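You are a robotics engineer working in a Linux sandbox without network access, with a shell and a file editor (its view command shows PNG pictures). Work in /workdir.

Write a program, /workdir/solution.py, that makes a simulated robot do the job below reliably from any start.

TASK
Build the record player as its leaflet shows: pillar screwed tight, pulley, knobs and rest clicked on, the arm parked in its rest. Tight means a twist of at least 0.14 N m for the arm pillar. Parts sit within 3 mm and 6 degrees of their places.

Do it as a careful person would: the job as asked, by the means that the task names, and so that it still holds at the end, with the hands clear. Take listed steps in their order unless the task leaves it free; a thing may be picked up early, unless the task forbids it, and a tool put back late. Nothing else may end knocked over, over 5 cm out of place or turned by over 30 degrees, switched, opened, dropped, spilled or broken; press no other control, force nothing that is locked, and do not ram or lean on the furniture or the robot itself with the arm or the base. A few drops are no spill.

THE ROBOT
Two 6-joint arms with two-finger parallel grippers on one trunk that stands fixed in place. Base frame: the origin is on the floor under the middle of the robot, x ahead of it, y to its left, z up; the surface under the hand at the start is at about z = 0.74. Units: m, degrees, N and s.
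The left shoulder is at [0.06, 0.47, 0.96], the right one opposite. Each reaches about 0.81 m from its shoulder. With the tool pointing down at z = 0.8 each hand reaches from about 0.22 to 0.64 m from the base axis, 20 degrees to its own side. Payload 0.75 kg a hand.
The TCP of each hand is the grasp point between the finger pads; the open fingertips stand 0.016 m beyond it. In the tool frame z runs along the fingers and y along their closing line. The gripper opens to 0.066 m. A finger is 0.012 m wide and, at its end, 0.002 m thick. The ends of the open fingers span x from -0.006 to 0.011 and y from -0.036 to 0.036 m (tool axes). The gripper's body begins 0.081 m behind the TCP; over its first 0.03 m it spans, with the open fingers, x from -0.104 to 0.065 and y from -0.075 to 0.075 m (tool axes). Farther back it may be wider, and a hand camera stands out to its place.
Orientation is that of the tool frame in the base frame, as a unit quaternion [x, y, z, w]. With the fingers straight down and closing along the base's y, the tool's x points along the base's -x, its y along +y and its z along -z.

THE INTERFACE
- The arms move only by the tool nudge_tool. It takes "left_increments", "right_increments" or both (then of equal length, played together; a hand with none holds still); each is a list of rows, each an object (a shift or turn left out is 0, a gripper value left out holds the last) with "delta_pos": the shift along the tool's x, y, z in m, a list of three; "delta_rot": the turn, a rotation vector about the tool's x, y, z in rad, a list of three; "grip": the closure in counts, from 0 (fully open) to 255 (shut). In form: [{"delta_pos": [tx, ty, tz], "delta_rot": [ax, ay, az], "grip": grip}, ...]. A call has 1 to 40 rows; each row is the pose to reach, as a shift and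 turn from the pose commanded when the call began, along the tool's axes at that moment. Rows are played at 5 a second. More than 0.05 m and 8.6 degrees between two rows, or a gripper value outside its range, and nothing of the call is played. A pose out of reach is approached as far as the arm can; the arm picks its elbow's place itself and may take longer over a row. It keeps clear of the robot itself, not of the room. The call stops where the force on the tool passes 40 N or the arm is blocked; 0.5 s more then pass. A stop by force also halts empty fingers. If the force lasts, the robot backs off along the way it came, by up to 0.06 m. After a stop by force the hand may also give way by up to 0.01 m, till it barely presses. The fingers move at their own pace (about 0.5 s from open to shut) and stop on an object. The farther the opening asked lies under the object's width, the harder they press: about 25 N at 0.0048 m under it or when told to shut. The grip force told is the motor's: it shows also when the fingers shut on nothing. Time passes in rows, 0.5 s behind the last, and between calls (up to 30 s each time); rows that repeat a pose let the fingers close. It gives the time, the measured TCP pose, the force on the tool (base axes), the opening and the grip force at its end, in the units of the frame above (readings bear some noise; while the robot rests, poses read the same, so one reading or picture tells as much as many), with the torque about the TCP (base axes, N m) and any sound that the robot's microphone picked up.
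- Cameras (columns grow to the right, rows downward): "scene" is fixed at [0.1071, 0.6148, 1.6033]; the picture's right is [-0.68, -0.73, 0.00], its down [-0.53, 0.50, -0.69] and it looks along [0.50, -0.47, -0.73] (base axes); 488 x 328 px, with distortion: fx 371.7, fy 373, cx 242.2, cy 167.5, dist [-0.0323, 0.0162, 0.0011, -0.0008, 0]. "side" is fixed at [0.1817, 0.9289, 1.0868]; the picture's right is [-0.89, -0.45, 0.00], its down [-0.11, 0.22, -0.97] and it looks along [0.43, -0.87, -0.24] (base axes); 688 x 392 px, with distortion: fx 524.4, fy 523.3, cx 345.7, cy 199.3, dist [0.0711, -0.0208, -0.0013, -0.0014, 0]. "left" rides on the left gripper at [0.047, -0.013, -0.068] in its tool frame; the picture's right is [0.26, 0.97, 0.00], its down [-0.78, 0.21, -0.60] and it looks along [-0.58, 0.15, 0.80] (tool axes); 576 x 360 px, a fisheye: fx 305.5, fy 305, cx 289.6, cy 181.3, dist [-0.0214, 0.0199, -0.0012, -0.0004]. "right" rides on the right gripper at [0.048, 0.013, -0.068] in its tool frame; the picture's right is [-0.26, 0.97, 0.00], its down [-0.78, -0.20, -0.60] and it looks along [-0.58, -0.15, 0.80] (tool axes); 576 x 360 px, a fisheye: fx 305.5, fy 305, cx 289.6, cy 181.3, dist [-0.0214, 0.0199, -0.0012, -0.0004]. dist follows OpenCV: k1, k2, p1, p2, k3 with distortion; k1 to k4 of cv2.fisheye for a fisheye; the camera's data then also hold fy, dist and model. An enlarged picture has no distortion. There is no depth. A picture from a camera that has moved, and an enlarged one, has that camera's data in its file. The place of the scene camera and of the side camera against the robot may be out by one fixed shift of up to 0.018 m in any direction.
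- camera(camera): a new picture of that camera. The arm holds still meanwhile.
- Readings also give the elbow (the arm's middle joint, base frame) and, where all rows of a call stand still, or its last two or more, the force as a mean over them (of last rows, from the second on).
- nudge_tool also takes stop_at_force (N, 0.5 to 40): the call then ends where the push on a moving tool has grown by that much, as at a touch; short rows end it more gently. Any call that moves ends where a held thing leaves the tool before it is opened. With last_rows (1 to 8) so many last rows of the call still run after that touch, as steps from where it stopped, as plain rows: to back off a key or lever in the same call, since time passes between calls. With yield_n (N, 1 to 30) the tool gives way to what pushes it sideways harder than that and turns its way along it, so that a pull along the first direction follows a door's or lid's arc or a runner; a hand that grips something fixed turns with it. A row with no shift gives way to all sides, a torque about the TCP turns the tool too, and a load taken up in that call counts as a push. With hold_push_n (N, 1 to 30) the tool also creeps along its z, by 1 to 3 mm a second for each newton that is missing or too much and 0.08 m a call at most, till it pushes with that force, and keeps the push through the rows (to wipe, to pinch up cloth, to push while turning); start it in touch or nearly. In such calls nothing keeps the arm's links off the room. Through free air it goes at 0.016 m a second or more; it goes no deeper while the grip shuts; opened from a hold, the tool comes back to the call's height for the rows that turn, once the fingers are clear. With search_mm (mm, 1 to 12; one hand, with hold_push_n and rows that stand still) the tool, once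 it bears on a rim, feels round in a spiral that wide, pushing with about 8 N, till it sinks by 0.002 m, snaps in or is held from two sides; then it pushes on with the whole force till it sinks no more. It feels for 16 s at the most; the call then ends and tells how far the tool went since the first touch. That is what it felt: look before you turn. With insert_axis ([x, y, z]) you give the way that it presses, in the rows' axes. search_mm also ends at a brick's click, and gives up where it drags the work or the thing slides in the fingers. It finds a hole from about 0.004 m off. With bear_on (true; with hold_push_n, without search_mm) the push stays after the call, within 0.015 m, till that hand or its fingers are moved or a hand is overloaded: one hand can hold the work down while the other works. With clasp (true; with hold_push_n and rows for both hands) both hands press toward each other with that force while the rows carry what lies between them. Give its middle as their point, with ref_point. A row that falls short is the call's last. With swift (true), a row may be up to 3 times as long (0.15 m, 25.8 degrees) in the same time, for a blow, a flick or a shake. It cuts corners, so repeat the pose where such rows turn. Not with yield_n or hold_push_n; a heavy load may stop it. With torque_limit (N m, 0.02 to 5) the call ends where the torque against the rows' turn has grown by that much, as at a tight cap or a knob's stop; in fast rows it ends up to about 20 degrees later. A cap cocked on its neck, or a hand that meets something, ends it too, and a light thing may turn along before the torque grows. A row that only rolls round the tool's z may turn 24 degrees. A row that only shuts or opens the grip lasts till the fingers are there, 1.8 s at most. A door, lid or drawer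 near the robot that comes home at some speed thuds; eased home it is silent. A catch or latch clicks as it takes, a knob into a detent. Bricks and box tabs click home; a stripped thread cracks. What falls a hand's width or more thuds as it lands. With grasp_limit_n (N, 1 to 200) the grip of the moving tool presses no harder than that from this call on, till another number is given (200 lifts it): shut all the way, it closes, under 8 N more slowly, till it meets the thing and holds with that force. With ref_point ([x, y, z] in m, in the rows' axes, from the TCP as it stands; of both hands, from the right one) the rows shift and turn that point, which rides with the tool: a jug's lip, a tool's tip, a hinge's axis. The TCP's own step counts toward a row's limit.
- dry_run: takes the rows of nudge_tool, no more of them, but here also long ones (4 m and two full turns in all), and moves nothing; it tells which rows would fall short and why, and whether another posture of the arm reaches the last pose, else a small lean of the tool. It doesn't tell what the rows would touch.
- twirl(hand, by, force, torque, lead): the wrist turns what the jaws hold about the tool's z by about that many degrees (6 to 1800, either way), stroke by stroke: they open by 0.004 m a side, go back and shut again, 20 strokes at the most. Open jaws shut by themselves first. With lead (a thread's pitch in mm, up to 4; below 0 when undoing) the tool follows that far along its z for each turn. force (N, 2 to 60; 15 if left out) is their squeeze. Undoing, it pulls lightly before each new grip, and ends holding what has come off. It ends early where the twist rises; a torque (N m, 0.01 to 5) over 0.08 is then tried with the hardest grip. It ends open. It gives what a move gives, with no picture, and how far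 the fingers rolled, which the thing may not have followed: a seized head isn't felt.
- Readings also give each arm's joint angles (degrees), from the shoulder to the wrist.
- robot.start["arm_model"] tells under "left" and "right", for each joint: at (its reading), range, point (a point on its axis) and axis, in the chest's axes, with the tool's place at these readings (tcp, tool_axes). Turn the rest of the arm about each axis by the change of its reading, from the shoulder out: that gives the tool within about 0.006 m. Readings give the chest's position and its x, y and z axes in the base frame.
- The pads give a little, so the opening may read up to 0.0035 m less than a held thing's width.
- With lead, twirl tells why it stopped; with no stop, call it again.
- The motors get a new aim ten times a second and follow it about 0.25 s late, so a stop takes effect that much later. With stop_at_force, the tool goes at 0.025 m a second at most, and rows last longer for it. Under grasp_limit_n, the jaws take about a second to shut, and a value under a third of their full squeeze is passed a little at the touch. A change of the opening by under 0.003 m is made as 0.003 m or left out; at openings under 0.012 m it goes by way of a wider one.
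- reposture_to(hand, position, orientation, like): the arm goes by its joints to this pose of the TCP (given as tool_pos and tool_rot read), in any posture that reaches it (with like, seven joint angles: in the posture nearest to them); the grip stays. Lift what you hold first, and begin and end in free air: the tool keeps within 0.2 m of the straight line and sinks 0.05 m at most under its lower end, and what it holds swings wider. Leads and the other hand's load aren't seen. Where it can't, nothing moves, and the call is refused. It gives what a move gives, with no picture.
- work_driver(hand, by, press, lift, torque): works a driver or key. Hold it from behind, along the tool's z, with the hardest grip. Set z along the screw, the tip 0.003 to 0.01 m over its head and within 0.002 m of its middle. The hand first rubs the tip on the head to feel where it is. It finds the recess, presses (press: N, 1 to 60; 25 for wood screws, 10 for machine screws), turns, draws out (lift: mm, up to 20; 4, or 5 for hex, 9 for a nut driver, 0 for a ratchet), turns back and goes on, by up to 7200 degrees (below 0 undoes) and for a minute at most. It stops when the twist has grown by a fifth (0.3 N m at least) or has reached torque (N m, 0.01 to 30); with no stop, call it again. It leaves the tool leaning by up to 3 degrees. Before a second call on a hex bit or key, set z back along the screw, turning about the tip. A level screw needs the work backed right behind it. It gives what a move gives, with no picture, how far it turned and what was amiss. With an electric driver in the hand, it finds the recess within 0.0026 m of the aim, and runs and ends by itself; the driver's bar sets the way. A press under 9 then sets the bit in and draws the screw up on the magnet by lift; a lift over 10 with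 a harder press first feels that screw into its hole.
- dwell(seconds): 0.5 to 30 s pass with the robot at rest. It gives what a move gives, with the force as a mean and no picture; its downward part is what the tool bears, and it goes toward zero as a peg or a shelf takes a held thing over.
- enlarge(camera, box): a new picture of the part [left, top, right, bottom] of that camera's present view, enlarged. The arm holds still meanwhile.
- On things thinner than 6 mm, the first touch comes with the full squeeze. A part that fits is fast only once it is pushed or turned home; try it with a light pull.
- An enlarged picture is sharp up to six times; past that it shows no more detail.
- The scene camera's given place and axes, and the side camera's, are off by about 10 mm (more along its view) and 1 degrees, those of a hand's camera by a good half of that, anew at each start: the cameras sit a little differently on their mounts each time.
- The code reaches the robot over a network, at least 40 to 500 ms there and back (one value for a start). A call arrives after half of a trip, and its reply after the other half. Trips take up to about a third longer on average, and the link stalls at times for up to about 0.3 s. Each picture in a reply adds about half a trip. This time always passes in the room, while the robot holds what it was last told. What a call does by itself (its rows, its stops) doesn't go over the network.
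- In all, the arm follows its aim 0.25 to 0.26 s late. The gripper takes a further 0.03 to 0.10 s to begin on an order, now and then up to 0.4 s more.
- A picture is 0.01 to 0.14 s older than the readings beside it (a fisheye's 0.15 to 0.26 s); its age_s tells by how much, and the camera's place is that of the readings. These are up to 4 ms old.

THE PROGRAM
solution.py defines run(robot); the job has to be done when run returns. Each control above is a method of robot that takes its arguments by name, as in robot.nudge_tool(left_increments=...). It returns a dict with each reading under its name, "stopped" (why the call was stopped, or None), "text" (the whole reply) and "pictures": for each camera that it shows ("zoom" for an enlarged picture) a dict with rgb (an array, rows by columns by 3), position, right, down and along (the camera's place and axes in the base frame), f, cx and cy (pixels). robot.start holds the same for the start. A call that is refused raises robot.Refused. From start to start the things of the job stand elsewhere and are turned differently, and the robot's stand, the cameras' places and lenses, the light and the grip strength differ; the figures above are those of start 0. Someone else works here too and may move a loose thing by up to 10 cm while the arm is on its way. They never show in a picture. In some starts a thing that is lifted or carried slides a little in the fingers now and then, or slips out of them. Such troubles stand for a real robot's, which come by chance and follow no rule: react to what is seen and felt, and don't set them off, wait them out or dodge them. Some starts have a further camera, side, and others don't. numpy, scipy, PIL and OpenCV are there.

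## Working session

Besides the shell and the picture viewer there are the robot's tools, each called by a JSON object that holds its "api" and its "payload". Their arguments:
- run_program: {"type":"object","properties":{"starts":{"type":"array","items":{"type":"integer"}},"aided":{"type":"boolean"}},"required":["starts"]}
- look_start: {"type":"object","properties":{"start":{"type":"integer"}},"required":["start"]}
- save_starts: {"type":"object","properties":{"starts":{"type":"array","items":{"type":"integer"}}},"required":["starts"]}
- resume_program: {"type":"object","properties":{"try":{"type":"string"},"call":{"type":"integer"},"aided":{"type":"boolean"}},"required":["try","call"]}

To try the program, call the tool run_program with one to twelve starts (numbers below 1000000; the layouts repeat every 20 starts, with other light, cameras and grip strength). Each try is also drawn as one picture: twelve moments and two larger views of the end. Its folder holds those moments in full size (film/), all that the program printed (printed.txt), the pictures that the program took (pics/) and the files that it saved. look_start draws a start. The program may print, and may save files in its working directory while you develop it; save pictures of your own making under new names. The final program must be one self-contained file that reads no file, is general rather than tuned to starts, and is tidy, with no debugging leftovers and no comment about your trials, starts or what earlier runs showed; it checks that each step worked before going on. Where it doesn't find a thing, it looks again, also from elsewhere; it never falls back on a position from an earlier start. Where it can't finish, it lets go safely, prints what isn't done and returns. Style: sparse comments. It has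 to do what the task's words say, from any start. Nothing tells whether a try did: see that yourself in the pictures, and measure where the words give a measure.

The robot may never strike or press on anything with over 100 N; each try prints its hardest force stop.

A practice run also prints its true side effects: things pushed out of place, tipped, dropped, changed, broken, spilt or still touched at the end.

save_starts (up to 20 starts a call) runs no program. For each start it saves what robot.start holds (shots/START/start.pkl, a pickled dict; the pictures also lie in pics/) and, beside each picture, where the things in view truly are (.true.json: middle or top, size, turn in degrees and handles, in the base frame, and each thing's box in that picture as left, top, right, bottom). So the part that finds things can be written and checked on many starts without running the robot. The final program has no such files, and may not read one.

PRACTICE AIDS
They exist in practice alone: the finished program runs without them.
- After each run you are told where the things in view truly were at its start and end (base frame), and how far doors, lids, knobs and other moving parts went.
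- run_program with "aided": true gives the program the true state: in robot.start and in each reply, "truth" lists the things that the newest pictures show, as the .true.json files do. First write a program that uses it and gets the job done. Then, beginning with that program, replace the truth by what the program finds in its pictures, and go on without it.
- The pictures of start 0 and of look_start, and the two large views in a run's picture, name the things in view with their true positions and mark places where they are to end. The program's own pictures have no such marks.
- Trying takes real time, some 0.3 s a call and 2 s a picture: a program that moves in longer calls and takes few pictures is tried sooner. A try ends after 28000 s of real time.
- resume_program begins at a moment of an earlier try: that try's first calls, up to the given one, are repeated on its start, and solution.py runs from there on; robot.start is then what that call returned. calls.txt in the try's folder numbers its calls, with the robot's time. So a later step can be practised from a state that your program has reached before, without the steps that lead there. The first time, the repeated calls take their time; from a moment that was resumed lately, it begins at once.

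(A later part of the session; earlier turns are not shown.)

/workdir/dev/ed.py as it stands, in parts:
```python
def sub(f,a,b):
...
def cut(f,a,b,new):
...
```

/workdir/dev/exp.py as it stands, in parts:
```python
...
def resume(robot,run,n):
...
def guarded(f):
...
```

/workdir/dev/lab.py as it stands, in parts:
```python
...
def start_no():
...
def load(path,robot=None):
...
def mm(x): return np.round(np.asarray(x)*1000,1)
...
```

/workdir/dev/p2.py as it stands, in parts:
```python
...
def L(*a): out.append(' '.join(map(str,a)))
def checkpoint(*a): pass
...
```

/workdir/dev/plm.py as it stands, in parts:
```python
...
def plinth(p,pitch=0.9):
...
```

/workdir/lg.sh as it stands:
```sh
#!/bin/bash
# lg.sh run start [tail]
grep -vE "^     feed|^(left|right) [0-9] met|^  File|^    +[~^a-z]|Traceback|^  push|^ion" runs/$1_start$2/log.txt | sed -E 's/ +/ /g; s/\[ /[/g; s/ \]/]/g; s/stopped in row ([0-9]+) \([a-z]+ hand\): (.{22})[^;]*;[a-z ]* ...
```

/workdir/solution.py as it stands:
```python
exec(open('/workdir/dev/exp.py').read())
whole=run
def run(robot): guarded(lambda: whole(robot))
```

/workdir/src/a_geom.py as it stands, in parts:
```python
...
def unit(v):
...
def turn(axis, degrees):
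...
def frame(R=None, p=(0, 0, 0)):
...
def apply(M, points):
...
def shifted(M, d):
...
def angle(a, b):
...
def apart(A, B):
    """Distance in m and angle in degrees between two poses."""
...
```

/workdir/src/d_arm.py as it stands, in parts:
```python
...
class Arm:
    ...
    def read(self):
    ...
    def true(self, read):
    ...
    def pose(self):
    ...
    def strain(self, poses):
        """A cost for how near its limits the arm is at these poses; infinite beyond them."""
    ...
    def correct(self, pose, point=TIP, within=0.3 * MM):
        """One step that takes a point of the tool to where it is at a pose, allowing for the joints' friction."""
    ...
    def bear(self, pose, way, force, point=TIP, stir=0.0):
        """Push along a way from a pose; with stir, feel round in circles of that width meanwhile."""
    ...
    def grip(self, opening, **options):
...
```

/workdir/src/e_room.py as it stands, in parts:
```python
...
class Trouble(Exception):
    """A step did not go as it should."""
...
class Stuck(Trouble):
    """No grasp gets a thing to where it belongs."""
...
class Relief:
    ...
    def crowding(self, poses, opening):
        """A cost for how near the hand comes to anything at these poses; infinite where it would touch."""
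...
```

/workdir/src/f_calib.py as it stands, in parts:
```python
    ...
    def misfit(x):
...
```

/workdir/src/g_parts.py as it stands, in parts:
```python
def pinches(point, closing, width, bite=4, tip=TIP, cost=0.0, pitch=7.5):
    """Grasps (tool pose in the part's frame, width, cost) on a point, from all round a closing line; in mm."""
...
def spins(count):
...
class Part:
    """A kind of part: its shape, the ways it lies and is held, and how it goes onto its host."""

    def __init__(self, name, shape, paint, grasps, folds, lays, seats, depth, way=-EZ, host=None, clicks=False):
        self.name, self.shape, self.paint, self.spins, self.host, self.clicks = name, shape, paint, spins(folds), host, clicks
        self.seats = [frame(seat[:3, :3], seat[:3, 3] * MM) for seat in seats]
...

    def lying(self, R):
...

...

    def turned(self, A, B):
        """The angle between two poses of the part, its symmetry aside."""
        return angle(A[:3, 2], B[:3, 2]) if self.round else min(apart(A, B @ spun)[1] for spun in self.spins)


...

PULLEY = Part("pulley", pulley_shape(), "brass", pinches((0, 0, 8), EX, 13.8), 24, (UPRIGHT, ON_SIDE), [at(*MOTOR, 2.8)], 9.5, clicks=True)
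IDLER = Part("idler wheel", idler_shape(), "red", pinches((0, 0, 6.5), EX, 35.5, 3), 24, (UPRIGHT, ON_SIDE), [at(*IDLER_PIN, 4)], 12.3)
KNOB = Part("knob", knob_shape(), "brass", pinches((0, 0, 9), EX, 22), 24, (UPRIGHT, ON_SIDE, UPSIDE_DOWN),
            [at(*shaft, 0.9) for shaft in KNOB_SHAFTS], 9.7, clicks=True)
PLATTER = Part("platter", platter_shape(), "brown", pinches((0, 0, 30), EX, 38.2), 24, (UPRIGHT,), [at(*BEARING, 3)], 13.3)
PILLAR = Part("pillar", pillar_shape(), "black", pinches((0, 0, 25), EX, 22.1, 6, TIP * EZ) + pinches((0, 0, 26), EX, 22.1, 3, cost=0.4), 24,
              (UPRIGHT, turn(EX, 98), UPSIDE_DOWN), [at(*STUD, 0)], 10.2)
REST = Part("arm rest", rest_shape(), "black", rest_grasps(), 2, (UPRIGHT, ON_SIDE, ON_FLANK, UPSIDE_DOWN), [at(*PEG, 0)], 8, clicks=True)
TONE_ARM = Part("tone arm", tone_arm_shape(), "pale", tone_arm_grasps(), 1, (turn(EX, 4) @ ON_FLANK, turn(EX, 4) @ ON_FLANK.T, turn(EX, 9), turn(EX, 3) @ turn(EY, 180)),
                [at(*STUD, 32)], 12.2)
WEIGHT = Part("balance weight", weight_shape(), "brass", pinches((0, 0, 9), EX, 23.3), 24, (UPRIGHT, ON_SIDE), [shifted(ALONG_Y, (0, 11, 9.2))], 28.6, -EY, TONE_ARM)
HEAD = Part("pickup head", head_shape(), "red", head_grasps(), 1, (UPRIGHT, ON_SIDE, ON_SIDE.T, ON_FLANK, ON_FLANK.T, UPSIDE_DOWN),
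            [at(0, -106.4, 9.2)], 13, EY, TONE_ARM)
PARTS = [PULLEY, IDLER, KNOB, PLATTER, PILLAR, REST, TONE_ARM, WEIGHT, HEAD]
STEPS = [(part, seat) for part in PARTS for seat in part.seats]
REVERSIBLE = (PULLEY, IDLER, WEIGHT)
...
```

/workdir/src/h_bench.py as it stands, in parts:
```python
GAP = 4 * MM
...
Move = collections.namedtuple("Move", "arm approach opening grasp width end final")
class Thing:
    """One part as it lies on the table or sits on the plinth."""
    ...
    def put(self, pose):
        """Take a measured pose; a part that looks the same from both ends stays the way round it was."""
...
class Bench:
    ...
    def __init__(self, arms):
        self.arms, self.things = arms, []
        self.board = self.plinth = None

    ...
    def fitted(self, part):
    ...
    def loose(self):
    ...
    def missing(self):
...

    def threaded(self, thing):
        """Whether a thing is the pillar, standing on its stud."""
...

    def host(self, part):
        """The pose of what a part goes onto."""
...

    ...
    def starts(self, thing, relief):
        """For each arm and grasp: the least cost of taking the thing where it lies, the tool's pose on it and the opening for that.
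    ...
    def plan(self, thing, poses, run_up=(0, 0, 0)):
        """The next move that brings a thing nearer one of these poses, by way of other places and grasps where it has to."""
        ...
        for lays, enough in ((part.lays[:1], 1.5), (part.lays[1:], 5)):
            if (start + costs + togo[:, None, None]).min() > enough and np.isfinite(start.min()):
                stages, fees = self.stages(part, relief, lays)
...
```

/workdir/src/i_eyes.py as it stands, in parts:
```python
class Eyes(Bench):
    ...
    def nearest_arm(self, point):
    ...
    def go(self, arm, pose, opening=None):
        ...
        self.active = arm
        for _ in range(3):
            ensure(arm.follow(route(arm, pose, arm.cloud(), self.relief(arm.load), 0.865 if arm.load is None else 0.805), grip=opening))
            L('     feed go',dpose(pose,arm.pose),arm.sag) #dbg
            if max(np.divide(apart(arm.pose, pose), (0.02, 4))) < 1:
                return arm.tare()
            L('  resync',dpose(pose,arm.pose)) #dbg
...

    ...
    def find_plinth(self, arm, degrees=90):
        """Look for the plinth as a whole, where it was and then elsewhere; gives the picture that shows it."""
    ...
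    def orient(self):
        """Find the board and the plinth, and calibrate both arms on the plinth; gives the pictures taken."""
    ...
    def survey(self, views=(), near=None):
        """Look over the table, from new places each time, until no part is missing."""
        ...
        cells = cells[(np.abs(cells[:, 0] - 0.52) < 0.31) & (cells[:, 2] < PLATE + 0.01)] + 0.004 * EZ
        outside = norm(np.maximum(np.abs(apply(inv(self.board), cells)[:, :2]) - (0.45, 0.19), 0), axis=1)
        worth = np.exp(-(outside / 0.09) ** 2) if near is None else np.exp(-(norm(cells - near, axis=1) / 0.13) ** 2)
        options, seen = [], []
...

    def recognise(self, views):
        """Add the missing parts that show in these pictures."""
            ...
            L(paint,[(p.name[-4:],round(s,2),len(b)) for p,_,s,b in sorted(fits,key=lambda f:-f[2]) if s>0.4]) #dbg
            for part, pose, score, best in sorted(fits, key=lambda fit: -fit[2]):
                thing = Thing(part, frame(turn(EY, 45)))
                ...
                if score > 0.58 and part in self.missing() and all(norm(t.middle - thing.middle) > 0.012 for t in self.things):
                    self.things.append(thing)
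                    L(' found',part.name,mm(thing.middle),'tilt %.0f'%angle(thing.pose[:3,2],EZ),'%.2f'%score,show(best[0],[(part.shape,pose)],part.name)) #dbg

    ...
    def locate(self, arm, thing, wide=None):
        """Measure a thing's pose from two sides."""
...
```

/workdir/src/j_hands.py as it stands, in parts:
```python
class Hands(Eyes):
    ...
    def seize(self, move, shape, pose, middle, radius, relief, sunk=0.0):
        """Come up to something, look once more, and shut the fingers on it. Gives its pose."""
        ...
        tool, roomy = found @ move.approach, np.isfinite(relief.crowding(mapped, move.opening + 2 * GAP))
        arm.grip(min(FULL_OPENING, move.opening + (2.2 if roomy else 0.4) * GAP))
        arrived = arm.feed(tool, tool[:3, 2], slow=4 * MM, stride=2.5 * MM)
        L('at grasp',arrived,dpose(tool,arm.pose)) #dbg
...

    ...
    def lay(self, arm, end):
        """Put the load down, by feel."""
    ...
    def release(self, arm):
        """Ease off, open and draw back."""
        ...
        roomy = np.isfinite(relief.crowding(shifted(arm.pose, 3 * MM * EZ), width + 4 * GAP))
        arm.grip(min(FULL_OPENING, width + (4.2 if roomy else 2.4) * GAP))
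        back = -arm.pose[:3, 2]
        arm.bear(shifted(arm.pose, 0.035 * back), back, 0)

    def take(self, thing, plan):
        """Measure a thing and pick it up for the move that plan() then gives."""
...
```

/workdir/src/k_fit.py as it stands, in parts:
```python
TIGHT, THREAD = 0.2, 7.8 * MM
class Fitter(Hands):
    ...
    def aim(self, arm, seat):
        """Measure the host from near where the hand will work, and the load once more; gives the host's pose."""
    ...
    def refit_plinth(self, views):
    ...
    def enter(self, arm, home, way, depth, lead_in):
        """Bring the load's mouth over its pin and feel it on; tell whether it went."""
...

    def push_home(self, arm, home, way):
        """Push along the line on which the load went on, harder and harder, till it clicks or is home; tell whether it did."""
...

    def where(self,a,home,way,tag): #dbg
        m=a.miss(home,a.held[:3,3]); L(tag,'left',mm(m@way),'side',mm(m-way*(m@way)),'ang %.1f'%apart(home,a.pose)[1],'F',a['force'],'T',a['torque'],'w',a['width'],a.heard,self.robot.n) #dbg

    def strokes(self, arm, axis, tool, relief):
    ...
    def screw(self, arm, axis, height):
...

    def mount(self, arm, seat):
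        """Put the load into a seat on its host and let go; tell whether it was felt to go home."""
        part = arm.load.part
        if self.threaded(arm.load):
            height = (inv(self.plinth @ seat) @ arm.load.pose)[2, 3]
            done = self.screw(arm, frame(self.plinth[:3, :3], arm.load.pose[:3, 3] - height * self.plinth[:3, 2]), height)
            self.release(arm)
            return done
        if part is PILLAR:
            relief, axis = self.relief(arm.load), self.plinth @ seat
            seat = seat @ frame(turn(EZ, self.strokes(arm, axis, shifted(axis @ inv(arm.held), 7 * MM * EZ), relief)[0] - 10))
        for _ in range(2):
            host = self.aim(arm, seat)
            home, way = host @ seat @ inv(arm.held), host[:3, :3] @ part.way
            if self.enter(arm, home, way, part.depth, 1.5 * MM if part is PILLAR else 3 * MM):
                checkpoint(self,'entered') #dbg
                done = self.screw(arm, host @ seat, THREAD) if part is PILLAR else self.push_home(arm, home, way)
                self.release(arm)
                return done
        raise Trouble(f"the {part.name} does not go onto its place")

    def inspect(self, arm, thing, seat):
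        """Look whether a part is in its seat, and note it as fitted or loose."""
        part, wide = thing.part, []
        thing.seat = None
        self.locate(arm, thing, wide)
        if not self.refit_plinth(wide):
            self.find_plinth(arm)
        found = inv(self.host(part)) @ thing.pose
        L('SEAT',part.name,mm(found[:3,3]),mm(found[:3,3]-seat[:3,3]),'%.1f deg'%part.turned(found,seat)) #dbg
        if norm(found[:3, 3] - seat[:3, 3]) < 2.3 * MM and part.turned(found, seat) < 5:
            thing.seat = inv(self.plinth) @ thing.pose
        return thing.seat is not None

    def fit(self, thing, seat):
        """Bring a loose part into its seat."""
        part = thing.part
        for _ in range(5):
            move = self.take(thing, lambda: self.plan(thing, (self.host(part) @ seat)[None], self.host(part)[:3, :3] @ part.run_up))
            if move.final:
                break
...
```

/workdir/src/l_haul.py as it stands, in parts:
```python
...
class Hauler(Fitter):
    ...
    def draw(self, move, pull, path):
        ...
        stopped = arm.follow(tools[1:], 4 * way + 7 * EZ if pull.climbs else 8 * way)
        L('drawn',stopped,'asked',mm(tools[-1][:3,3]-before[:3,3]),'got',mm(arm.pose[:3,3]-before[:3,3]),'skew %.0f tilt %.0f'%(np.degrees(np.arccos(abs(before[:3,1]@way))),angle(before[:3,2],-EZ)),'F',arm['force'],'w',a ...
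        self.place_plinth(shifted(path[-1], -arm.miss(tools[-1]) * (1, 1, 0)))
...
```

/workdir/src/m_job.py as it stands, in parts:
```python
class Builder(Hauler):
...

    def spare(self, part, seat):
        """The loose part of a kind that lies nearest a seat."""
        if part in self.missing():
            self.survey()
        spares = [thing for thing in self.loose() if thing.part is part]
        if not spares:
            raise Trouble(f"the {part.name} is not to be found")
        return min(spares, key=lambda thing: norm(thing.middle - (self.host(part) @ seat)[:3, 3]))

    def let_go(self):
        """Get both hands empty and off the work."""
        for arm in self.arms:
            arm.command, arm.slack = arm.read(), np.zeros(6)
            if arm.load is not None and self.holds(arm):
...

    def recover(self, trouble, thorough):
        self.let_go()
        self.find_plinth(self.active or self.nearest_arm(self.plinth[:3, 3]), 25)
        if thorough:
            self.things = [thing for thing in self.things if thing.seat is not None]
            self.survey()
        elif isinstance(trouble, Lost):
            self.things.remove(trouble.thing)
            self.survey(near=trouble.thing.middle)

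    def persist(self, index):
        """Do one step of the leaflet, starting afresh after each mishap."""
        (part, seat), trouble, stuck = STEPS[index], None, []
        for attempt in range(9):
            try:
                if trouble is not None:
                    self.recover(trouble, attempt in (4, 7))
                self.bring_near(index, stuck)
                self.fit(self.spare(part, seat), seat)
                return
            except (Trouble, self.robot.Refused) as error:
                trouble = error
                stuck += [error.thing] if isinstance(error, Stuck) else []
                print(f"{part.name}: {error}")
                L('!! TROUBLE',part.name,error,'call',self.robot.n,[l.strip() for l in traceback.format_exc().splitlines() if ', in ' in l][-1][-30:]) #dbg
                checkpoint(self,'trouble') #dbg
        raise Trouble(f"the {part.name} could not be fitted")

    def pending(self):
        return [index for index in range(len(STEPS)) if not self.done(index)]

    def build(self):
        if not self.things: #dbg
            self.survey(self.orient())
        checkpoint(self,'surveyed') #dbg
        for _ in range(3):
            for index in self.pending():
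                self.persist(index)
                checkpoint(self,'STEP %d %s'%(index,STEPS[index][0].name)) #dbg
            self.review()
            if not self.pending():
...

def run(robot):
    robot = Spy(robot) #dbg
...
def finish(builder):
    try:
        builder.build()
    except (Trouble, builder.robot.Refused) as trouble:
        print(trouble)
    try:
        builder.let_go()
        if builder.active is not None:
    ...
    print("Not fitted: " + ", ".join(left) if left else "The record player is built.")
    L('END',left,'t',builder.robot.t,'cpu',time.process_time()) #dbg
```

View /workdir/pics/m.png

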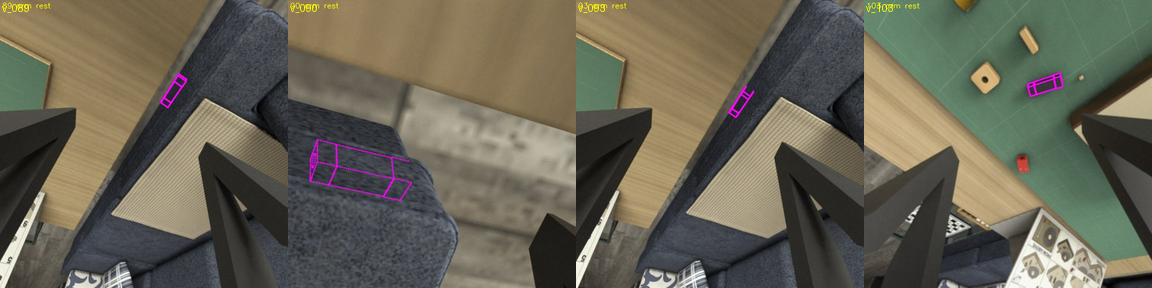

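```bash
cd /workdir; tail -3 runs/022_start63/calls.txt | cut -c1-200; ls runs/022_start63/pics | tail -5; ls runs/022_start63/pics | wc -l; du -sh runs; df -h /workdir | tail -1; cat src/e_room.py; cat dev/ed.py; cat dev/p2.py
```

```text
827 1568.4 s nudge_tool
828 1568.5 s enlarge
829 1574.9 s nudge_tool
880_zoom.png
882_zoom.json
882_zoom.png
884_zoom.json
884_zoom.png
472
3.7G	runs
/dev/vda        252G  5.2G   77G   7% /
TABLE, BOARD_TOP, PLATE = 0.74, 0.75, 0.792
PLINTH, BOARD = plinth_shape(), board_shape()
STAND = box_shape((-100, 200), (-650, 650), (700, 885))
LEAFLET = box_shape((-520, -90), (195, 360), (-10, 260))


class Trouble(Exception):
    """A step did not go as it should."""


class Lost(Trouble):
    """A thing is not where it was."""

    def __init__(self, thing):
        super().__init__(f"the {thing.part.name} is no longer there")
        self.thing = thing


class Stuck(Trouble):
    """No grasp gets a thing to where it belongs."""

    def __init__(self, thing):
        super().__init__(f"there is no way to take the {thing.part.name}")
        self.thing = thing


def ensure(stopped):
    if stopped:
        raise Trouble(stopped)


class Relief:
    """The height of everything on the table, as a map."""
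    CELL, LOW, SIZE = 1.0 * MM, np.array([0.05, -0.8]), (950, 1600)

    def __init__(self, placed):
        self.height = np.full(self.SIZE, TABLE, np.float32)
        for shape, pose in placed:
            for solid in shape.solids:
                self.lay(solid, pose)
        self._grown = {}

    def lay(self, solid, pose):
        corners = apply(pose, solid.corners)
        cells = (corners[:, :2] - self.LOW) / self.CELL
        low, high = (np.clip(c, 0, self.SIZE).astype(int) for c in (cells.min(0), cells.max(0) + 2))
        x, y = (self.LOW[k] + np.arange(low[k], high[k]) * self.CELL for k in (0, 1))
        top, bottom = np.full((len(x), len(y)), 9.0), np.zeros((len(x), len(y)))
        for plane in solid.planes @ inv(pose):
            z = -(plane[0] * x[:, None] + plane[1] * y + plane[3]) / (plane[2] if abs(plane[2]) > 1e-6 else 1e-6)
            if plane[2] > -1e-6:
                top = np.minimum(top, z)
            else:
                bottom = np.maximum(bottom, z)
        patch = self.height[low[0]:high[0], low[1]:high[1]]
        patch[:] = np.maximum(patch, np.where(top >= bottom, top, 0))

    def under(self, points, radius=0.0):
        """The greatest height within a radius of each point."""
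        k = 2 * round(radius / self.CELL) + 1
        if k not in self._grown:
            self._grown[k] = cv2.dilate(self.height, cv2.getStructuringElement(cv2.MORPH_ELLIPSE if k < 12 else cv2.MORPH_RECT, (k, k)))
        cells = np.clip(np.round((np.asarray(points)[..., :2] - self.LOW) / self.CELL).astype(int), 0, np.array(self.SIZE) - 1)
        return self._grown[k][cells[..., 0], cells[..., 1]]

    def clearance(self, poses, cloud, radius=0.0):
        points = cloud @ np.swapaxes(poses[..., :3, :3], -1, -2) + poses[..., None, :3, 3]
        return (points[..., 2] - self.under(points, radius)).min(-1)

    def hides(self, points, eyes):
        """Whether something stands between points just over the ground and eyes."""
        lines = points[..., None, :] + unit(eyes - points)[..., None, :] * np.arange(0.012, 0.12, 0.005)[:, None]
        return (lines[..., 2] < self.under(lines, 3 * MM)).any(-1)

    def meets(self, eye, ray, above):
        """The place on the ground where a line of sight comes down to some height above it."""
        line = eye + ray * np.arange(0.05, 0.8, 0.002)[:, None]
        point = line[np.argmax(line[:, 2] < self.under(line) + above)]
        return np.r_[point[:2], self.under(point)]

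    def crowding(self, poses, opening):
        """A cost for how near the hand comes to anything at these poses; infinite where it would touch."""
        fine, coarse = self.clearance(poses, finger_cloud(opening), 2 * MM), self.clearance(poses, body_cloud(opening), 9 * MM)
        return np.where((fine > MM) & (coarse > 4 * MM), np.maximum(0, 1 - coarse / 0.02) + np.maximum(0, 1 - fine / 0.003), np.inf)


def lowest(poses, cloud):
    return (poses[..., 2, :3] @ cloud.T).min(-1) + poses[..., 2, 3]


def raised(arm, pose, cloud, level):
    """The pose lifted until the cloud is above a level, and drawn in as far as the arm's reach asks."""
    pose = shifted(pose, EZ * max(0, level - lowest(pose, cloud)))
    wrist = pose[:3, 3] - HAND * pose[:3, 2] - arm.shoulder
    out = norm(wrist[:2]) - np.sqrt(0.597 ** 2 - wrist[2] ** 2)
    return shifted(pose, -max(0, out) * unit(wrist * (1, 1, 0)))


def route(arm, goal, cloud, relief, floor):
    """Poses that go up, across and down to a goal, no higher than it takes."""
    for level in np.arange(floor, 0.96, 0.02):
        across = [raised(arm, M, cloud, level) for M in arm.sweep(*(raised(arm, pose, cloud, level) for pose in (arm.pose, goal)))]
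        if relief.clearance(np.array(across), cloud, 0.02).min() > 0.022:
            break
    poses = [arm.pose]
    for pose in across + [goal]:
        if max(np.divide(apart(poses[-1], pose), (0.5 * MM, 0.2))) > 1:
            poses += straight(poses[-1], pose, 0.035, 7.5)
    return poses[1:] or [goal]


def viewpoints(arm, point, distance, tilts=range(-10, 50, 10), yaws=range(-135, 136, 15)):
    """Tool poses that show a point above the fingertips, with the tilt and yaw of each."""
    tilt, yaw = np.array(list(itertools.product(tilts, yaws)), float).T
    mount = arm.mount
    ray = mount[:3, :3] @ unit((0, -0.27, 1))
    poses = np.tile(np.eye(4), (len(tilt), 1, 1))
    poses[:, :3, :3] = spin(2, heading(point - arm.shoulder)) @ spin(1, -tilt) @ spin(2, yaw) @ DOWN
    poses[:, :3, 3] = point - poses[:, :3, :3] @ (mount[:3, 3] + distance * ray)
    return poses, tilt, yaw
def sub(f,a,b):
    f='/workdir/src/'+f; s=open(f).read(); assert a in s,(f,a); open(f,'w').write(s.replace(a,b,1))
def cut(f,a,b,new):
    f='/workdir/src/'+f; s=open(f).read(); i=s.index(a); j=s.index(b,i+1) if b else len(s); open(f,'w').write(s[:i]+new+s[j:])
exec(open('/workdir/dev/p1.py').read().split("if __name__")[0])
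import re
out=[]
def L(*a): out.append(' '.join(map(str,a)))
def checkpoint(*a): pass
class Sim(Builder):
    def draw(s,move,pull,path): s.place_plinth(path[-1]); s.active=move.arm; return True
    def take(s,t,plan): s.cur=t; return plan()
    def lay(s,arm,end): s.cur.pose=end
full='full' in sys.argv
for n in [int(a) for a in sys.argv[1:] if a!='full']:
    b=Sim(Fake()); b.trail=[]; seed(b,n); t0=time.process_time(); txt=[]; p0=b.plinth
    for i,(part,seat) in enumerate(STEPS):
        out.clear()
        try: b.bring_near(i,[])
        except Trouble as e: out.append('PULL '+str(e))
        P=[o for o in out if o.startswith('PULL')]
        if P: txt.append("<"+" ".join(re.sub(r"\[ *([-0-9]+)\S* +([-0-9]+)[^]]*\]",r"\1,\2",p[12:].split(" ",1)[1]).replace(" deg []","").replace("right","r").replace("left","l")+";" for p in P)+">")
        t=b.spare(part,seat); r=b.distances(b.plinth,WORKPLACES[:,1]).min(0)[i]; k=''
        if full:
            try:
                for j in range(5):
                    m=b.plan(t,(b.host(part)@seat)[None],b.host(part)[:3,:3]@part.run_up); t.pose=m.end; k+=m.arm.side[0]
                    if m.final: break
            except Trouble as e: k+='!!'
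        txt.append('%d%s'%(r*100,k))
        t.pose=b.host(part)@seat; t.seat=inv(b.plinth)@t.pose
    print(n,' '.join(txt),'| moved',mm(b.plinth[:2,3]-p0[:2,3]).round(),'rel',mm(apply(inv(b.board),b.plinth[:3,3])[:2]).round(),'%.0fs'%(time.process_time()-t0),flush=True)
```

```bash
cd /workdir; cat > dev/e1.py <<'E'
exec(open('/workdir/dev/ed.py').read())
# parts
sub('g_parts.py','''        return angle(A[:3, 2], B[:3, 2]) if self.round else min(apart(A, B @ spun)[1] for spun in self.spins)''',
'''        if not self.round:
            return min(apart(A, B @ spun)[1] for spun in self.spins)
        tilt = angle(A[:3, 2], B[:3, 2])
        return min(tilt, 180 - tilt) if self in REVERSIBLE else tilt''')
# bench
cut('h_bench.py','    def threaded(self, thing):','    def host(self, part):','''    def misfit(self, thing, seat):
        """How far a thing is short of a seat, how far beside its pin, and how far turned."""
        part, host = thing.part, self.host(thing.part)
        off, way = apply(host @ seat, part.middle) - thing.middle, host[:3, :3] @ part.way
        return off @ way, norm(np.cross(off, way)), part.turned(thing.pose, host @ seat)

    def threaded(self, thing):
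        """Whether a thing already sits on its pin."""
        part = thing.part
        misfits = [self.misfit(thing, seat) for seat in part.seats if part is not TONE_ARM and (part.host is None or self.fitted(part.host))]
        return any(-5 * MM < short < part.depth - 1.7 * MM and beside < 4.5 * MM and turned < 12 for short, beside, turned in misfits)

    def settle_in(self, thing, seat):
        thing.pose = self.host(thing.part) @ seat
        thing.seat = inv(self.plinth) @ thing.pose

''')
sub('h_bench.py',"> enough and np.isfinite(start.min()):","> enough and np.isfinite(start.min()) and not self.threaded(thing):")
sub('h_bench.py',"        self.arms, self.things = arms, []\n","        self.arms, self.things, self.ghosts = arms, [], []\n")
# eyes
cut('i_eyes.py',"            for part, pose, score, best in sorted(fits, key=lambda fit: -fit[2]):","                    self.things.append(thing)",
'''            for part, pose, score, best in sorted(fits, key=lambda fit: self.doubt(*fit[:2]) - fit[2]):
                thing = Thing(part, frame(turn(EY, 45)))
                thing.put(pose)
                if min(score - 0.04, score - self.doubt(part, pose)) > 0.54 and part in self.missing() and all(norm(t.middle - thing.middle) > 0.012 for t in self.things):
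''')
sub('i_eyes.py','''    def recognise(self, views):''','''    def doubt(self, part, pose):
        """What speaks against a find: lying far off the board, or where the part was sought in vain."""
        place = apply(pose, part.middle)
        return 0.8 * self.off_board(place) + 0.06 * sum(ghost.part is part and norm(ghost.middle - place) < 0.035 for ghost in self.ghosts)

    def off_board(self, places):
        return norm(np.maximum(np.abs(apply(inv(self.board), places)[..., :2]) - (0.45, 0.19), 0), axis=-1)

    def recognise(self, views):''')
sub('i_eyes.py','''        outside = norm(np.maximum(np.abs(apply(inv(self.board), cells)[:, :2]) - (0.45, 0.19), 0), axis=1)
        worth = np.exp(-(outside / 0.09) ** 2) if near is None else np.exp(-(norm(cells - near, axis=1) / 0.13) ** 2)''',
'''        worth = np.exp(-(self.off_board(cells) / 0.09) ** 2) if near is None else np.exp(-(norm(cells - near, axis=1) / 0.13) ** 2)''')
# hands
sub('j_hands.py',"(2.2 if roomy else 0.4) * GAP))\n        arrived","(2.2 if roomy else 0.4) * GAP) if move.width else 0)\n        arrived")
sub('j_hands.py',"        arm.grip(min(FULL_OPENING, width + (4.2 if roomy else 2.4) * GAP))\n","        if width > 3 * MM:\n            arm.grip(min(FULL_OPENING, width + (4.2 if roomy else 2.4) * GAP))\n")
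# fit
cut('k_fit.py','    def push_home(self','    def where(self','''    def push_home(self, arm, home, way, mouth, forces, clicks):
        """Push along the line on which a part went on, harder and harder, till it clicks or is home; tell whether it did."""
        miss = arm.miss(home, mouth)
        line, arm.heard = shifted(home, way * (miss @ way) - miss), ""
        for force in forces:
            for _ in range(12):
                left = arm.miss(line, mouth) @ way
                stopped = arm.bear(shifted(line, -way * (left - np.clip(left, 0, 3 * MM))), way, force, mouth, stir=0.5 * MM * (force == 6 and left > 4 * MM))
                self.where(arm,home,way,'  push %d'%force,mouth) #dbg
                now = arm.miss(line, mouth) @ way
                if "snap" in arm.heard or stopped or now < -3 * MM:
                    return "snap" in arm.heard or (not clicks and now < 1.5 * MM)
                if left - now < MM:
                    break
            if force >= 6 and not clicks and now < 1.5 * MM:
                return True
        return False

    def press(self, thing, seat):
        """Press a part that sits on its pin with the shut fingertips; tell whether it clicked."""
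        part, relief, way = thing.part, self.relief(thing), -self.plinth[:3, 2]
        grasps = part.spins[:, None] @ np.array([g[0] for g in pinches((0, 0, part.crown), EX, 0, 0)])
        grasps = grasps[grasps[..., 2, 2] < -0.75]
        tools = thing.pose @ grasps
        cost = np.array([arm.strain(tools) for arm in self.arms]) + 10 * (1 + grasps[:, 2, 2]) + relief.crowding(tools, 0)
        if not np.isfinite(cost.min()):
            raise Stuck(thing)
        i, g = np.unravel_index(cost.argmin(), cost.shape)
        arm, short = self.arms[i], self.misfit(thing, seat)[0]
        thing.pose = self.seize(Move(arm, grasps[g], 0, grasps[g], 0, thing.pose, True), part.shape, thing.pose, part.middle, part.radius, relief)
        done = self.push_home(arm, shifted(thing.pose @ grasps[g], (short + 2 * MM) * way), way, TIP, (6, *range(13, 42, 4)), True)
        self.release(arm)
        return arm, done

''')
sub('k_fit.py',"    def where(self,a,home,way,tag): #dbg\n        m=a.miss(home,a.held[:3,3]);","    def where(self,a,home,way,tag,p=None): #dbg\n        m=a.miss(home,a.held[:3,3] if p is None else p);")
cut('k_fit.py','    def mount(self',None,'''    def mount(self, arm, seat):
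        """Put the load into a seat on its host and let go; tell whether it was felt to go home."""
        thing, part = arm.load, arm.load.part
        if self.threaded(thing):
            way, short = self.host(part)[:3, :3] @ part.way, self.misfit(thing, seat)[0]
            home, axis = shifted(arm.pose, short * way), frame(self.plinth[:3, :3], thing.pose[:3, 3] + short * way)
        else:
            if part is PILLAR:
                axis = self.plinth @ seat
                seat = seat @ frame(turn(EZ, self.strokes(arm, axis, shifted(axis @ inv(arm.held), 7 * MM * EZ), self.relief(thing))[0] - 10))
            for _ in range(2):
                host = self.aim(arm, seat)
                home, way, axis, short = host @ seat @ inv(arm.held), host[:3, :3] @ part.way, host @ seat, THREAD
                if self.enter(arm, home, way, part.depth, 1.5 * MM if part is PILLAR else 3 * MM):
                    break
            else:
                raise Trouble(f"the {part.name} does not go onto its place")
        checkpoint(self,'entered') #dbg
        if part is PILLAR:
            done = self.screw(arm, axis, short)
        else:
            done = self.push_home(arm, home, way, arm.held[:3, 3], (2, 4, 6, 9, 13, 17, 21, 25, 29) if part.clicks else (2, 4, 6, 9, 12, 15), part.clicks)
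        self.release(arm)
        return done

    def inspect(self, arm, thing, seat, within=3 * MM):
        """Look whether a part is in its seat, and note it as fitted or loose."""
        wide, thing.seat = [], None
        self.locate(arm, thing, wide)
        if not self.refit_plinth(wide):
            self.find_plinth(arm)
        short, beside, turned = self.misfit(thing, seat)
        L('SEAT',thing.part.name,'short',mm(short),'beside',mm(beside),'%.1f deg'%turned,mm((inv(self.host(thing.part))@thing.pose)[:3,3]-seat[:3,3])) #dbg
        if abs(short) < within and beside < 4.5 * MM and turned < 5:
            self.settle_in(thing, seat)
        return thing.seat is not None

    def carry(self, thing, seat):
        """Bring a loose part to its seat, changing the grasp on the way where need be; gives the arm and whether it went home."""
        part = thing.part
        for _ in range(5):
            move = self.take(thing, lambda: self.plan(thing, (self.host(part) @ seat)[None], self.host(part)[:3, :3] @ part.run_up))
            if move.final:
                checkpoint(self,'picked') #dbg
                return move.arm, self.mount(move.arm, inv(self.host(part)) @ move.end)
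            if part is TONE_ARM and move.end[2, 3] > PLATE:
                self.mount(move.arm, inv(self.plinth) @ move.end)
            else:
                self.lay(move.arm, move.end)
            checkpoint(self,'staged') #dbg
        raise Trouble(f"the {part.name} does not come to lie as it should")

    def fit(self, thing, seat):
        part = thing.part
        arm, done = self.press(thing, seat) if part.clicks and self.threaded(thing) else self.carry(thing, seat)
        if done and part.clicks:
            self.settle_in(thing, seat)
        elif not self.inspect(arm, thing, seat, 3 * MM if done else 2 * MM) or (not done and (part.clicks or part is PILLAR)):
            thing.seat = None
            raise Trouble(f"the {part.name} is not home")
''')
sub('g_parts.py',"way=-EZ, host=None, clicks=False):\n        self.name, self.shape, self.paint, self.spins, self.host, self.clicks = name, shape, paint, spins(folds), host, clicks",
 "way=-EZ, host=None, crown=None):\n        self.name, self.shape, self.paint, self.spins, self.host = name, shape, paint, spins(folds), host\n        self.crown, self.clicks = crown, crown is not None")
sub('g_parts.py','''    """A kind of part: its shape, the ways it lies and is held, and how it goes onto its host."""''','''    """A kind of part: its shape, the ways it lies and is held, how it goes onto its host, and where one that clicks is pressed."""''')
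sub('g_parts.py',"9.5, clicks=True","9.5, crown=14")
sub('g_parts.py',"9.7, clicks=True","9.7, crown=16.5")
sub('g_parts.py',"8, clicks=True","8, crown=38")
# haul
sub('l_haul.py',"        L('drawn',stopped","""        for _ in range(3):
            behind = arm.miss(tools[-1]) * (1, 1, 0)
            if not stopped and norm(behind) > 8 * MM and norm(arm["force"][:2]) < 19:
                stopped = arm.correct(shifted(arm.pose, unit(behind) * min(norm(behind), 0.012)), within=MM)
        L('drawn',stopped""")
# job
cut('m_job.py','    def spare(','    def let_go','''    def spare(self, part, seat):
        """The loose part of a kind that lies nearest a seat; one that shows nowhere on the table is sought at that seat."""
        place = self.host(part) @ seat
        if part in self.missing():
            self.survey()
        spares = [thing for thing in self.loose() if thing.part is part]
        if not spares:
            spares = [Thing(part, place)]
            self.things += spares
            self.locate(self.nearest_arm(place[:3, 3]), spares[0])
        return min(spares, key=lambda thing: norm(thing.middle - place[:3, 3]))

''')
cut('m_job.py','    def recover(','def run(robot):','''    def recover(self, trouble, thorough):
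        """Find out how things stand after a mishap."""
        if isinstance(trouble, Lost):
            self.things.remove(trouble.thing)
            self.ghosts.append(trouble.thing)
        self.let_go()
        self.find_plinth(self.active or self.nearest_arm(self.plinth[:3, 3]), 25)
        if thorough:
            self.things = [thing for thing in self.things if thing.seat is not None or self.threaded(thing)]
            self.survey()
        elif isinstance(trouble, Lost):
            self.survey(near=trouble.thing.middle)
        self.review((TONE_ARM,))

    def pending(self):
        return [index for index in range(len(STEPS)) if not self.done(index)]

    def review(self, parts):
        """Tell whether these parts, which only lie in their places, are still there."""
        return all(self.inspect(self.nearest_arm(thing.middle), thing, part.seats[0]) for part in parts for thing in self.fitted(part))

    def build(self):
        """Take the leaflet's steps in turn, starting a step afresh after each mishap."""
        mishaps, stuck, trouble = collections.Counter(), [], None
        while max(mishaps.values(), default=0) < 9:
            index = min(self.pending(), default=None)
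            try:
                if not self.things:
                    self.survey(self.orient())
                    checkpoint(self,'surveyed') #dbg
                elif trouble is not None:
                    self.recover(trouble, mishaps[index] in (4, 7))
                elif index is not None:
                    self.bring_near(index, stuck)
                    self.fit(self.spare(*STEPS[index]), STEPS[index][1])
                    stuck = []
                    checkpoint(self,'STEP %d %s'%(index,STEPS[index][0].name)) #dbg
                elif self.review((TONE_ARM, WEIGHT)):
                    return
                trouble = None
            except (Trouble, self.robot.Refused) as error:
                trouble = error
                stuck += [error.thing] if isinstance(error, Stuck) else []
                mishaps[index] += 1
                print(f"Trying again: {error}")
                L('!! TROUBLE',index,error,'call',self.robot.n,[l.strip() for l in traceback.format_exc().splitlines() if ', in ' in l][-1][-30:]) #dbg
                checkpoint(self,'trouble') #dbg


''')
sub('m_job.py','''    try:
        builder.build()
    except (Trouble, builder.robot.Refused) as trouble:
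        print(trouble)
''','''    builder.build()
''')
sub('m_job.py','''    L('END',left''','''    verdict(builder) #dbg
    L('END',left''')
E
python dev/e1.py
cat >> dev/lab.py <<'E'
def verdict(b):
    T=b.robot.truth
    if 'player plinth' not in T: return
    p=T['player plinth'][0]; L('TRUTH',{k:[(t['centre'],t.get('turn')) for t in v] for k,v in T.items()})
E
python - <<'E'
import json,glob
print(json.load(open(glob.glob('/workdir/shots/0/pics/*scene*.true.json')[0]))['things'][:2])
E
cat > dev/exp2.py <<'E'
exec(open('/workdir/dev/exp.py').read())
R={60:('022_start60',562),63:('022_start63',658),65:('022_start65',647),70:('022_start70',600)}
def run(robot):
    def f():
        j=resume(robot,*R[start_no()]); j.ghosts=[]
        for i,(p,s) in enumerate(STEPS[:8]):
            if p is TONE_ARM: j.settle_in(j.fitted(p)[0],s)
        finish(j)
    guarded(f)
E
cp solution.py dev/whole.py; echo "exec(open('/workdir/dev/exp2.py').read())" > solution.py; python dev/p2.py 0 full
```

```text
[{'name': 'player plinth', 'centre': [0.576, 0.053, 0.779], 'size': [0.25, 0.19, 0.059], 'yaw': -174.0, 'tilt': 0, 'foot_top_z': [0.75, 0.809], 'box': [226, 145, 321, 230]}, {'name': 'idler wheel', 'centre': [0.507, 0.289, 0.755], 'size': [0.036, 0.035, 0.011], 'yaw': 61.0, 'tilt': 0, 'foot_top_z': [0.75, 0.761], 'box': [226, 242, 241, 256]}]
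0 <30,-75 l -113,51 19 ; -39,5 l -59,30 7 ;> 59l 61l 52l 45l 56l 56r 49r 56r 58r 42rl | moved [-115.   56.] rel [ -69. -124.] 4s
```

```bash
cd /workdir; sed -i "s/(t\['centre'\],t.get('turn'))/(t['centre'],t['yaw'],t['tilt'])/" dev/lab.py
```

```text
(no output)
```

{"api": "resume_program", "payload": {"try": "022_start70", "call": 600, "aided": true}}

```text
start 70: the program ran to its end; ended at 1119 s after 111 calls; force stops 0; side effects: none; picture: runs/023_start70/film.png
truly, at the start (base frame, m): player plinth middle [0.483, 0.015, 0.779], turned -91.0 degrees; idler wheel middle [0.445, 0.408, 0.755], turned 88.0 degrees; turntable platter middle [0.576, 0.322, 0.77], turned 21.0 degrees; tone arm middle [0.599, -0.243, 0.764], turned -68.0 degrees; balance weight middle [0.545, -0.335, 0.762], turned -91.0 degrees; pickup head middle [0.411, -0.214, 0.759], turned -78.0 degrees; motor pulley middle [0.606, 0.085, 0.757], turned 34.0 degrees; arm pillar middle [0.463, -0.333, 0.766], turned 68.0 degrees; arm rest middle [0.368, -0.33, 0.757], turned -71.0 degrees; control knob middle [0.405, 0.351, 0.758], turned 163.0 degrees; control knob middle [0.444, 0.169, 0.758], turned 48.0 degrees; green work board middle [0.518, 0.015, 0.754], turned -91.0 degrees
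truly, at the end (base frame, m): player plinth middle [0.43, -0.025, 0.779], turned -101.0 degrees; idler wheel middle [0.489, 0.035, 0.8], turned 17.0 degrees; turntable platter middle [0.442, 0.013, 0.815], turned -22.0 degrees; tone arm middle [0.429, -0.107, 0.829], turned -101.0 degrees; balance weight middle [0.488, -0.119, 0.834], turned -101.0 degrees; pickup head middle [0.35, -0.091, 0.831], turned -100.0 degrees; motor pulley middle [0.464, 0.04, 0.802], turned 25.0 degrees; arm pillar middle [0.468, -0.115, 0.809], turned -49.0 degrees; arm rest middle [0.392, -0.1, 0.816], turned -101.0 degrees; control knob middle [0.349, -0.04, 0.802], turned 153.0 degrees; control knob middle [0.376, 0.092, 0.802], turned 23.0 degrees
The record player is built.
```

```bash
cd /workdir; ls -d runs/023*; ./lg.sh 023 70 90
```

```text
runs/023_start70
locate balance weight 0.90 [0.6 -4. -7.6] [-4.5 -2.3 179.9] [0, 1]
plan balance weight right goal cost 0.0 0.1 0.0 w23/31 tilt 1 15
pregrasp met 0.90 [-0.7 -0.2 0.1] [-0.5 0.4 0.] 2
at grasp True [0. 0. -0.2] [-0.3 -0.3 -0.]
held met 0.83 [-0. -0.4 0.6] [0. 0.6 -0.] w 0.0223 3
== CK picked call 618 t 995 cpu 5
held met 0.83 [-0.2 -0.2 0.3] [0. 0.1 0.2] w 0.0223 4
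plinth met 0.70 [1.2 0.1 1.] [-0.2 0.1 -0.2] [5]
aim met 0.92 [0.3 0. -0.1] [-0. 0.4 -0.7] [0.9 0. 0.1] [6, 7]
 fed left 24.5 side [0.1 0.5 0.1] ang 1.3 F [5.9 3.6 -1.1] T [0. 0.08 -0.02] w 0.0223 634
== CK entered call 634 t 1010 cpu 6
locate balance weight 0.86 [-2.3 0.3 0.5] [-1.8 -1.5 -0.] [8, 9]
plinth met 0.69 [-0.6 -0.5 -0.7] [0.1 0.1 0.3] [10]
SEAT balance weight short -0.6 beside 2.1 1.5 deg [1.1 -0.6 2.1]
== CK STEP 8 balance weight call 650 t 1030 cpu 8
locate pickup head 0.90 [2.3 -3.2 -2.1] [2.5 -0.9 -0.8] [11, 12]
plan pickup head right goal cost 0.0 0.0 0.0 w18/26 tilt 1 0
pregrasp met 0.90 [-0.2 0. -0.2] [0.6 0.4 -0.] 13
at grasp True [0.1 -0.4 0.5] [-0.1 -0.2 0.2]
held met 0.89 [0. -0.5 -0.4] [-0.2 1.2 -0.1] w 0.0174 14
== CK picked call 668 t 1057 cpu 11
held met 0.88 [-0.1 -0. 0.1] [0.1 0.1 0.] w 0.0174 15
plinth met 0.75 [-0.3 0.3 -0.4] [0.1 -0.2 -0.2] [16]
aim met 0.70 [0.2 -0.7 1.4] [0.5 0.3 0.7] [-0.3 -0.5 0.1] [17, 18]
 fed left 8.8 side [-0.3 -1.3 0.3] ang 0.4 F [-2.7 -2.7 0.3] T [0. -0.02 -0.01] w 0.0174 684
== CK entered call 684 t 1071 cpu 12
locate pickup head 0.85 [-0. 0.1 -3.6] [1.9 0.9 0.3] [19, 20]
plinth met 0.74 [0.5 -0.3 -0.1] [0.1 -0. -0.1] [21]
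SEAT pickup head short -3.0 beside 1.3 1.9 deg [-1. 2.9 -0.7]
== CK STEP 9 pickup head call 698 t 1086 cpu 17
locate tone arm 0.67 [-1.3 2.4 -1.7] [-0.2 0.3 -0.1] [22, 23]
plinth met 0.65 [-0.8 0.5 0.2] [0. 0.1 0.1] [24]
SEAT tone arm short -1.6 beside 1.8 0.4 deg [-0.4 1.7 -1.7]
locate balance weight 0.85 [1.9 -2. -0.3] [-0.7 -0.2 -0.] [25, 26]
plinth met 0.67 [0.3 -0. 0.1] [0. 0.1 0.] [27]
SEAT balance weight short -0.2 beside 2.4 0.7 deg [1.4 -0.2 2.1]
TRUTH {'player plinth': [([0.43, -0.025, 0.779], -101.0, 0)], 'idler wheel': [([0.489, 0.035, 0.8], 17.0, 0)], 'turntable platter': [([0.442, 0.013, 0.815], -22.0, 0)], '
END [] t 1119.3 cpu 28.908556871
```

```bash
cd /workdir; grep -E "^  push|^  fed" runs/023_start70/log.txt | tail -12 | sed -E 's/ +/ /g' | cut -c1-130; python mont.py 3 0.7 runs/023_start70/v_017.jpg runs/023_start70/v_019.jpg runs/023_start70/v_020.jpg runs/023_start70/v_018.jpg runs/023_start70/v_022.jpg runs/023_start70/v_023.jpg
```

```text
 push 2 left 11.3 side [-0.1 -0.7 0.2] ang 0.6 F [4.2 2.3 0.1] T [-0.11 0.06 -0.03] w 0.0223 636
 push 2 left 4.2 side [-0. -0.1 -0.3] ang 0.7 F [4.9 2.7 0.1] T [-0.08 0.07 0.01] w 0.0223 637
 push 2 left -1.5 side [-0. -0.1 -0.2] ang 0.5 F [5.7 3. 0.2] T [-0.05 0.04 0. ] w 0.0223 638
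 push 2 left -1.4 side [ 0.3 1.4 -0.8] ang 0.4 F [ 7.9 4.5 -2.1] T [-0.04 -0.03 -0.06] w 0.0223 639
 push 4 left -1.6 side [ 0.4 1.8 -1. ] ang 0.6 F [10.7 4.3 -2. ] T [-0.03 -0.08 -0.05] w 0.0223 640
 push 6 left -1.7 side [ 0.5 2.4 -1.7] ang 0.5 F [ 8.6 1.7 -2.4] T [ 0. -0.16 -0.08] w 0.0223 641
 fed left 8.8 side [-0.3 -1.3 0.3] ang 0.4 F [-2.7 -2.7 0.3] T [ 0. -0.02 -0.01] w 0.0174 684
 push 2 left -0.4 side [ 0.1 0.5 -1.9] ang 0.3 F [-2. -3.1 0.5] T [ 0.07 -0.02 -0.02] w 0.0174 685
 push 2 left -2.2 side [-0.2 -1. -1.5] ang 0.1 F [-4.2 -2.4 -0.6] T [0.1 0.01 0.02] w 0.0174 686
 push 2 left -2.1 side [-0.2 -1.3 -1.4] ang 0.4 F [-4.9 -2.7 -0.2] T [ 0.06 -0.01 0. ] w 0.0174 687
 push 4 left -2.3 side [-0.3 -1.5 -1.3] ang 0.4 F [-5.8 -0.7 1.1] T [ 0.01 0.22 -0.05] w 0.0174 688
 push 6 left -2.3 side [-0.3 -1.6 -1.1] ang 0.5 F [-7. -0.4 2.3] T [0.05 0.21 0.02] w 0.0174 689
```

View /workdir/pics/m.png

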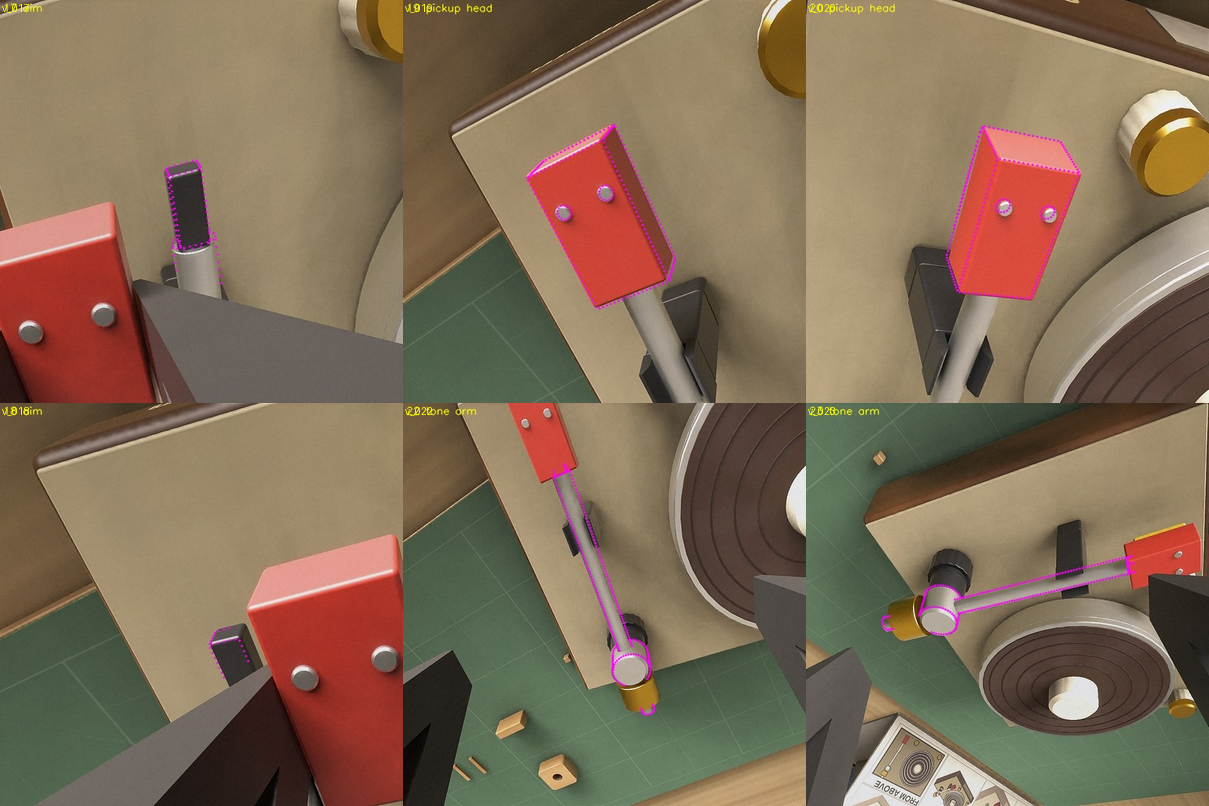

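```bash
cd /workdir; python - <<'E'
exec(open('/workdir/dev/ed.py').read())
sub('g_parts.py',"[at(0, -106.4, 9.2)], 13, EY","[at(0, -104.6, 9.2)], 14.8, EY")
E
cp dev/whole.py solution.py; cat > sm.sh <<'E'
#!/bin/bash
# sm.sh run starts... : troubles and ends
r=$1; shift
for s in "$@"; do echo "=== $s"; grep -E "^== CK STEP|TROUBLE|^END|CRASH|Error" runs/${r}_start$s/log.txt | sed -E 's/ +/ /g; s/== CK STEP ([0-9]) .* call ([0-9]+) t ([0-9]+).*/[\1@\2]/; s/!! TROUBLE [0-9None]+ (.*) call ([0-9]+) .*line ([0-9]+), in (.*)/!\1 @\2 (\4);/' | cut -c1-130 | tr '\n' ' '; echo; done
E
chmod +x sm.sh
```

```text
(no output)
```

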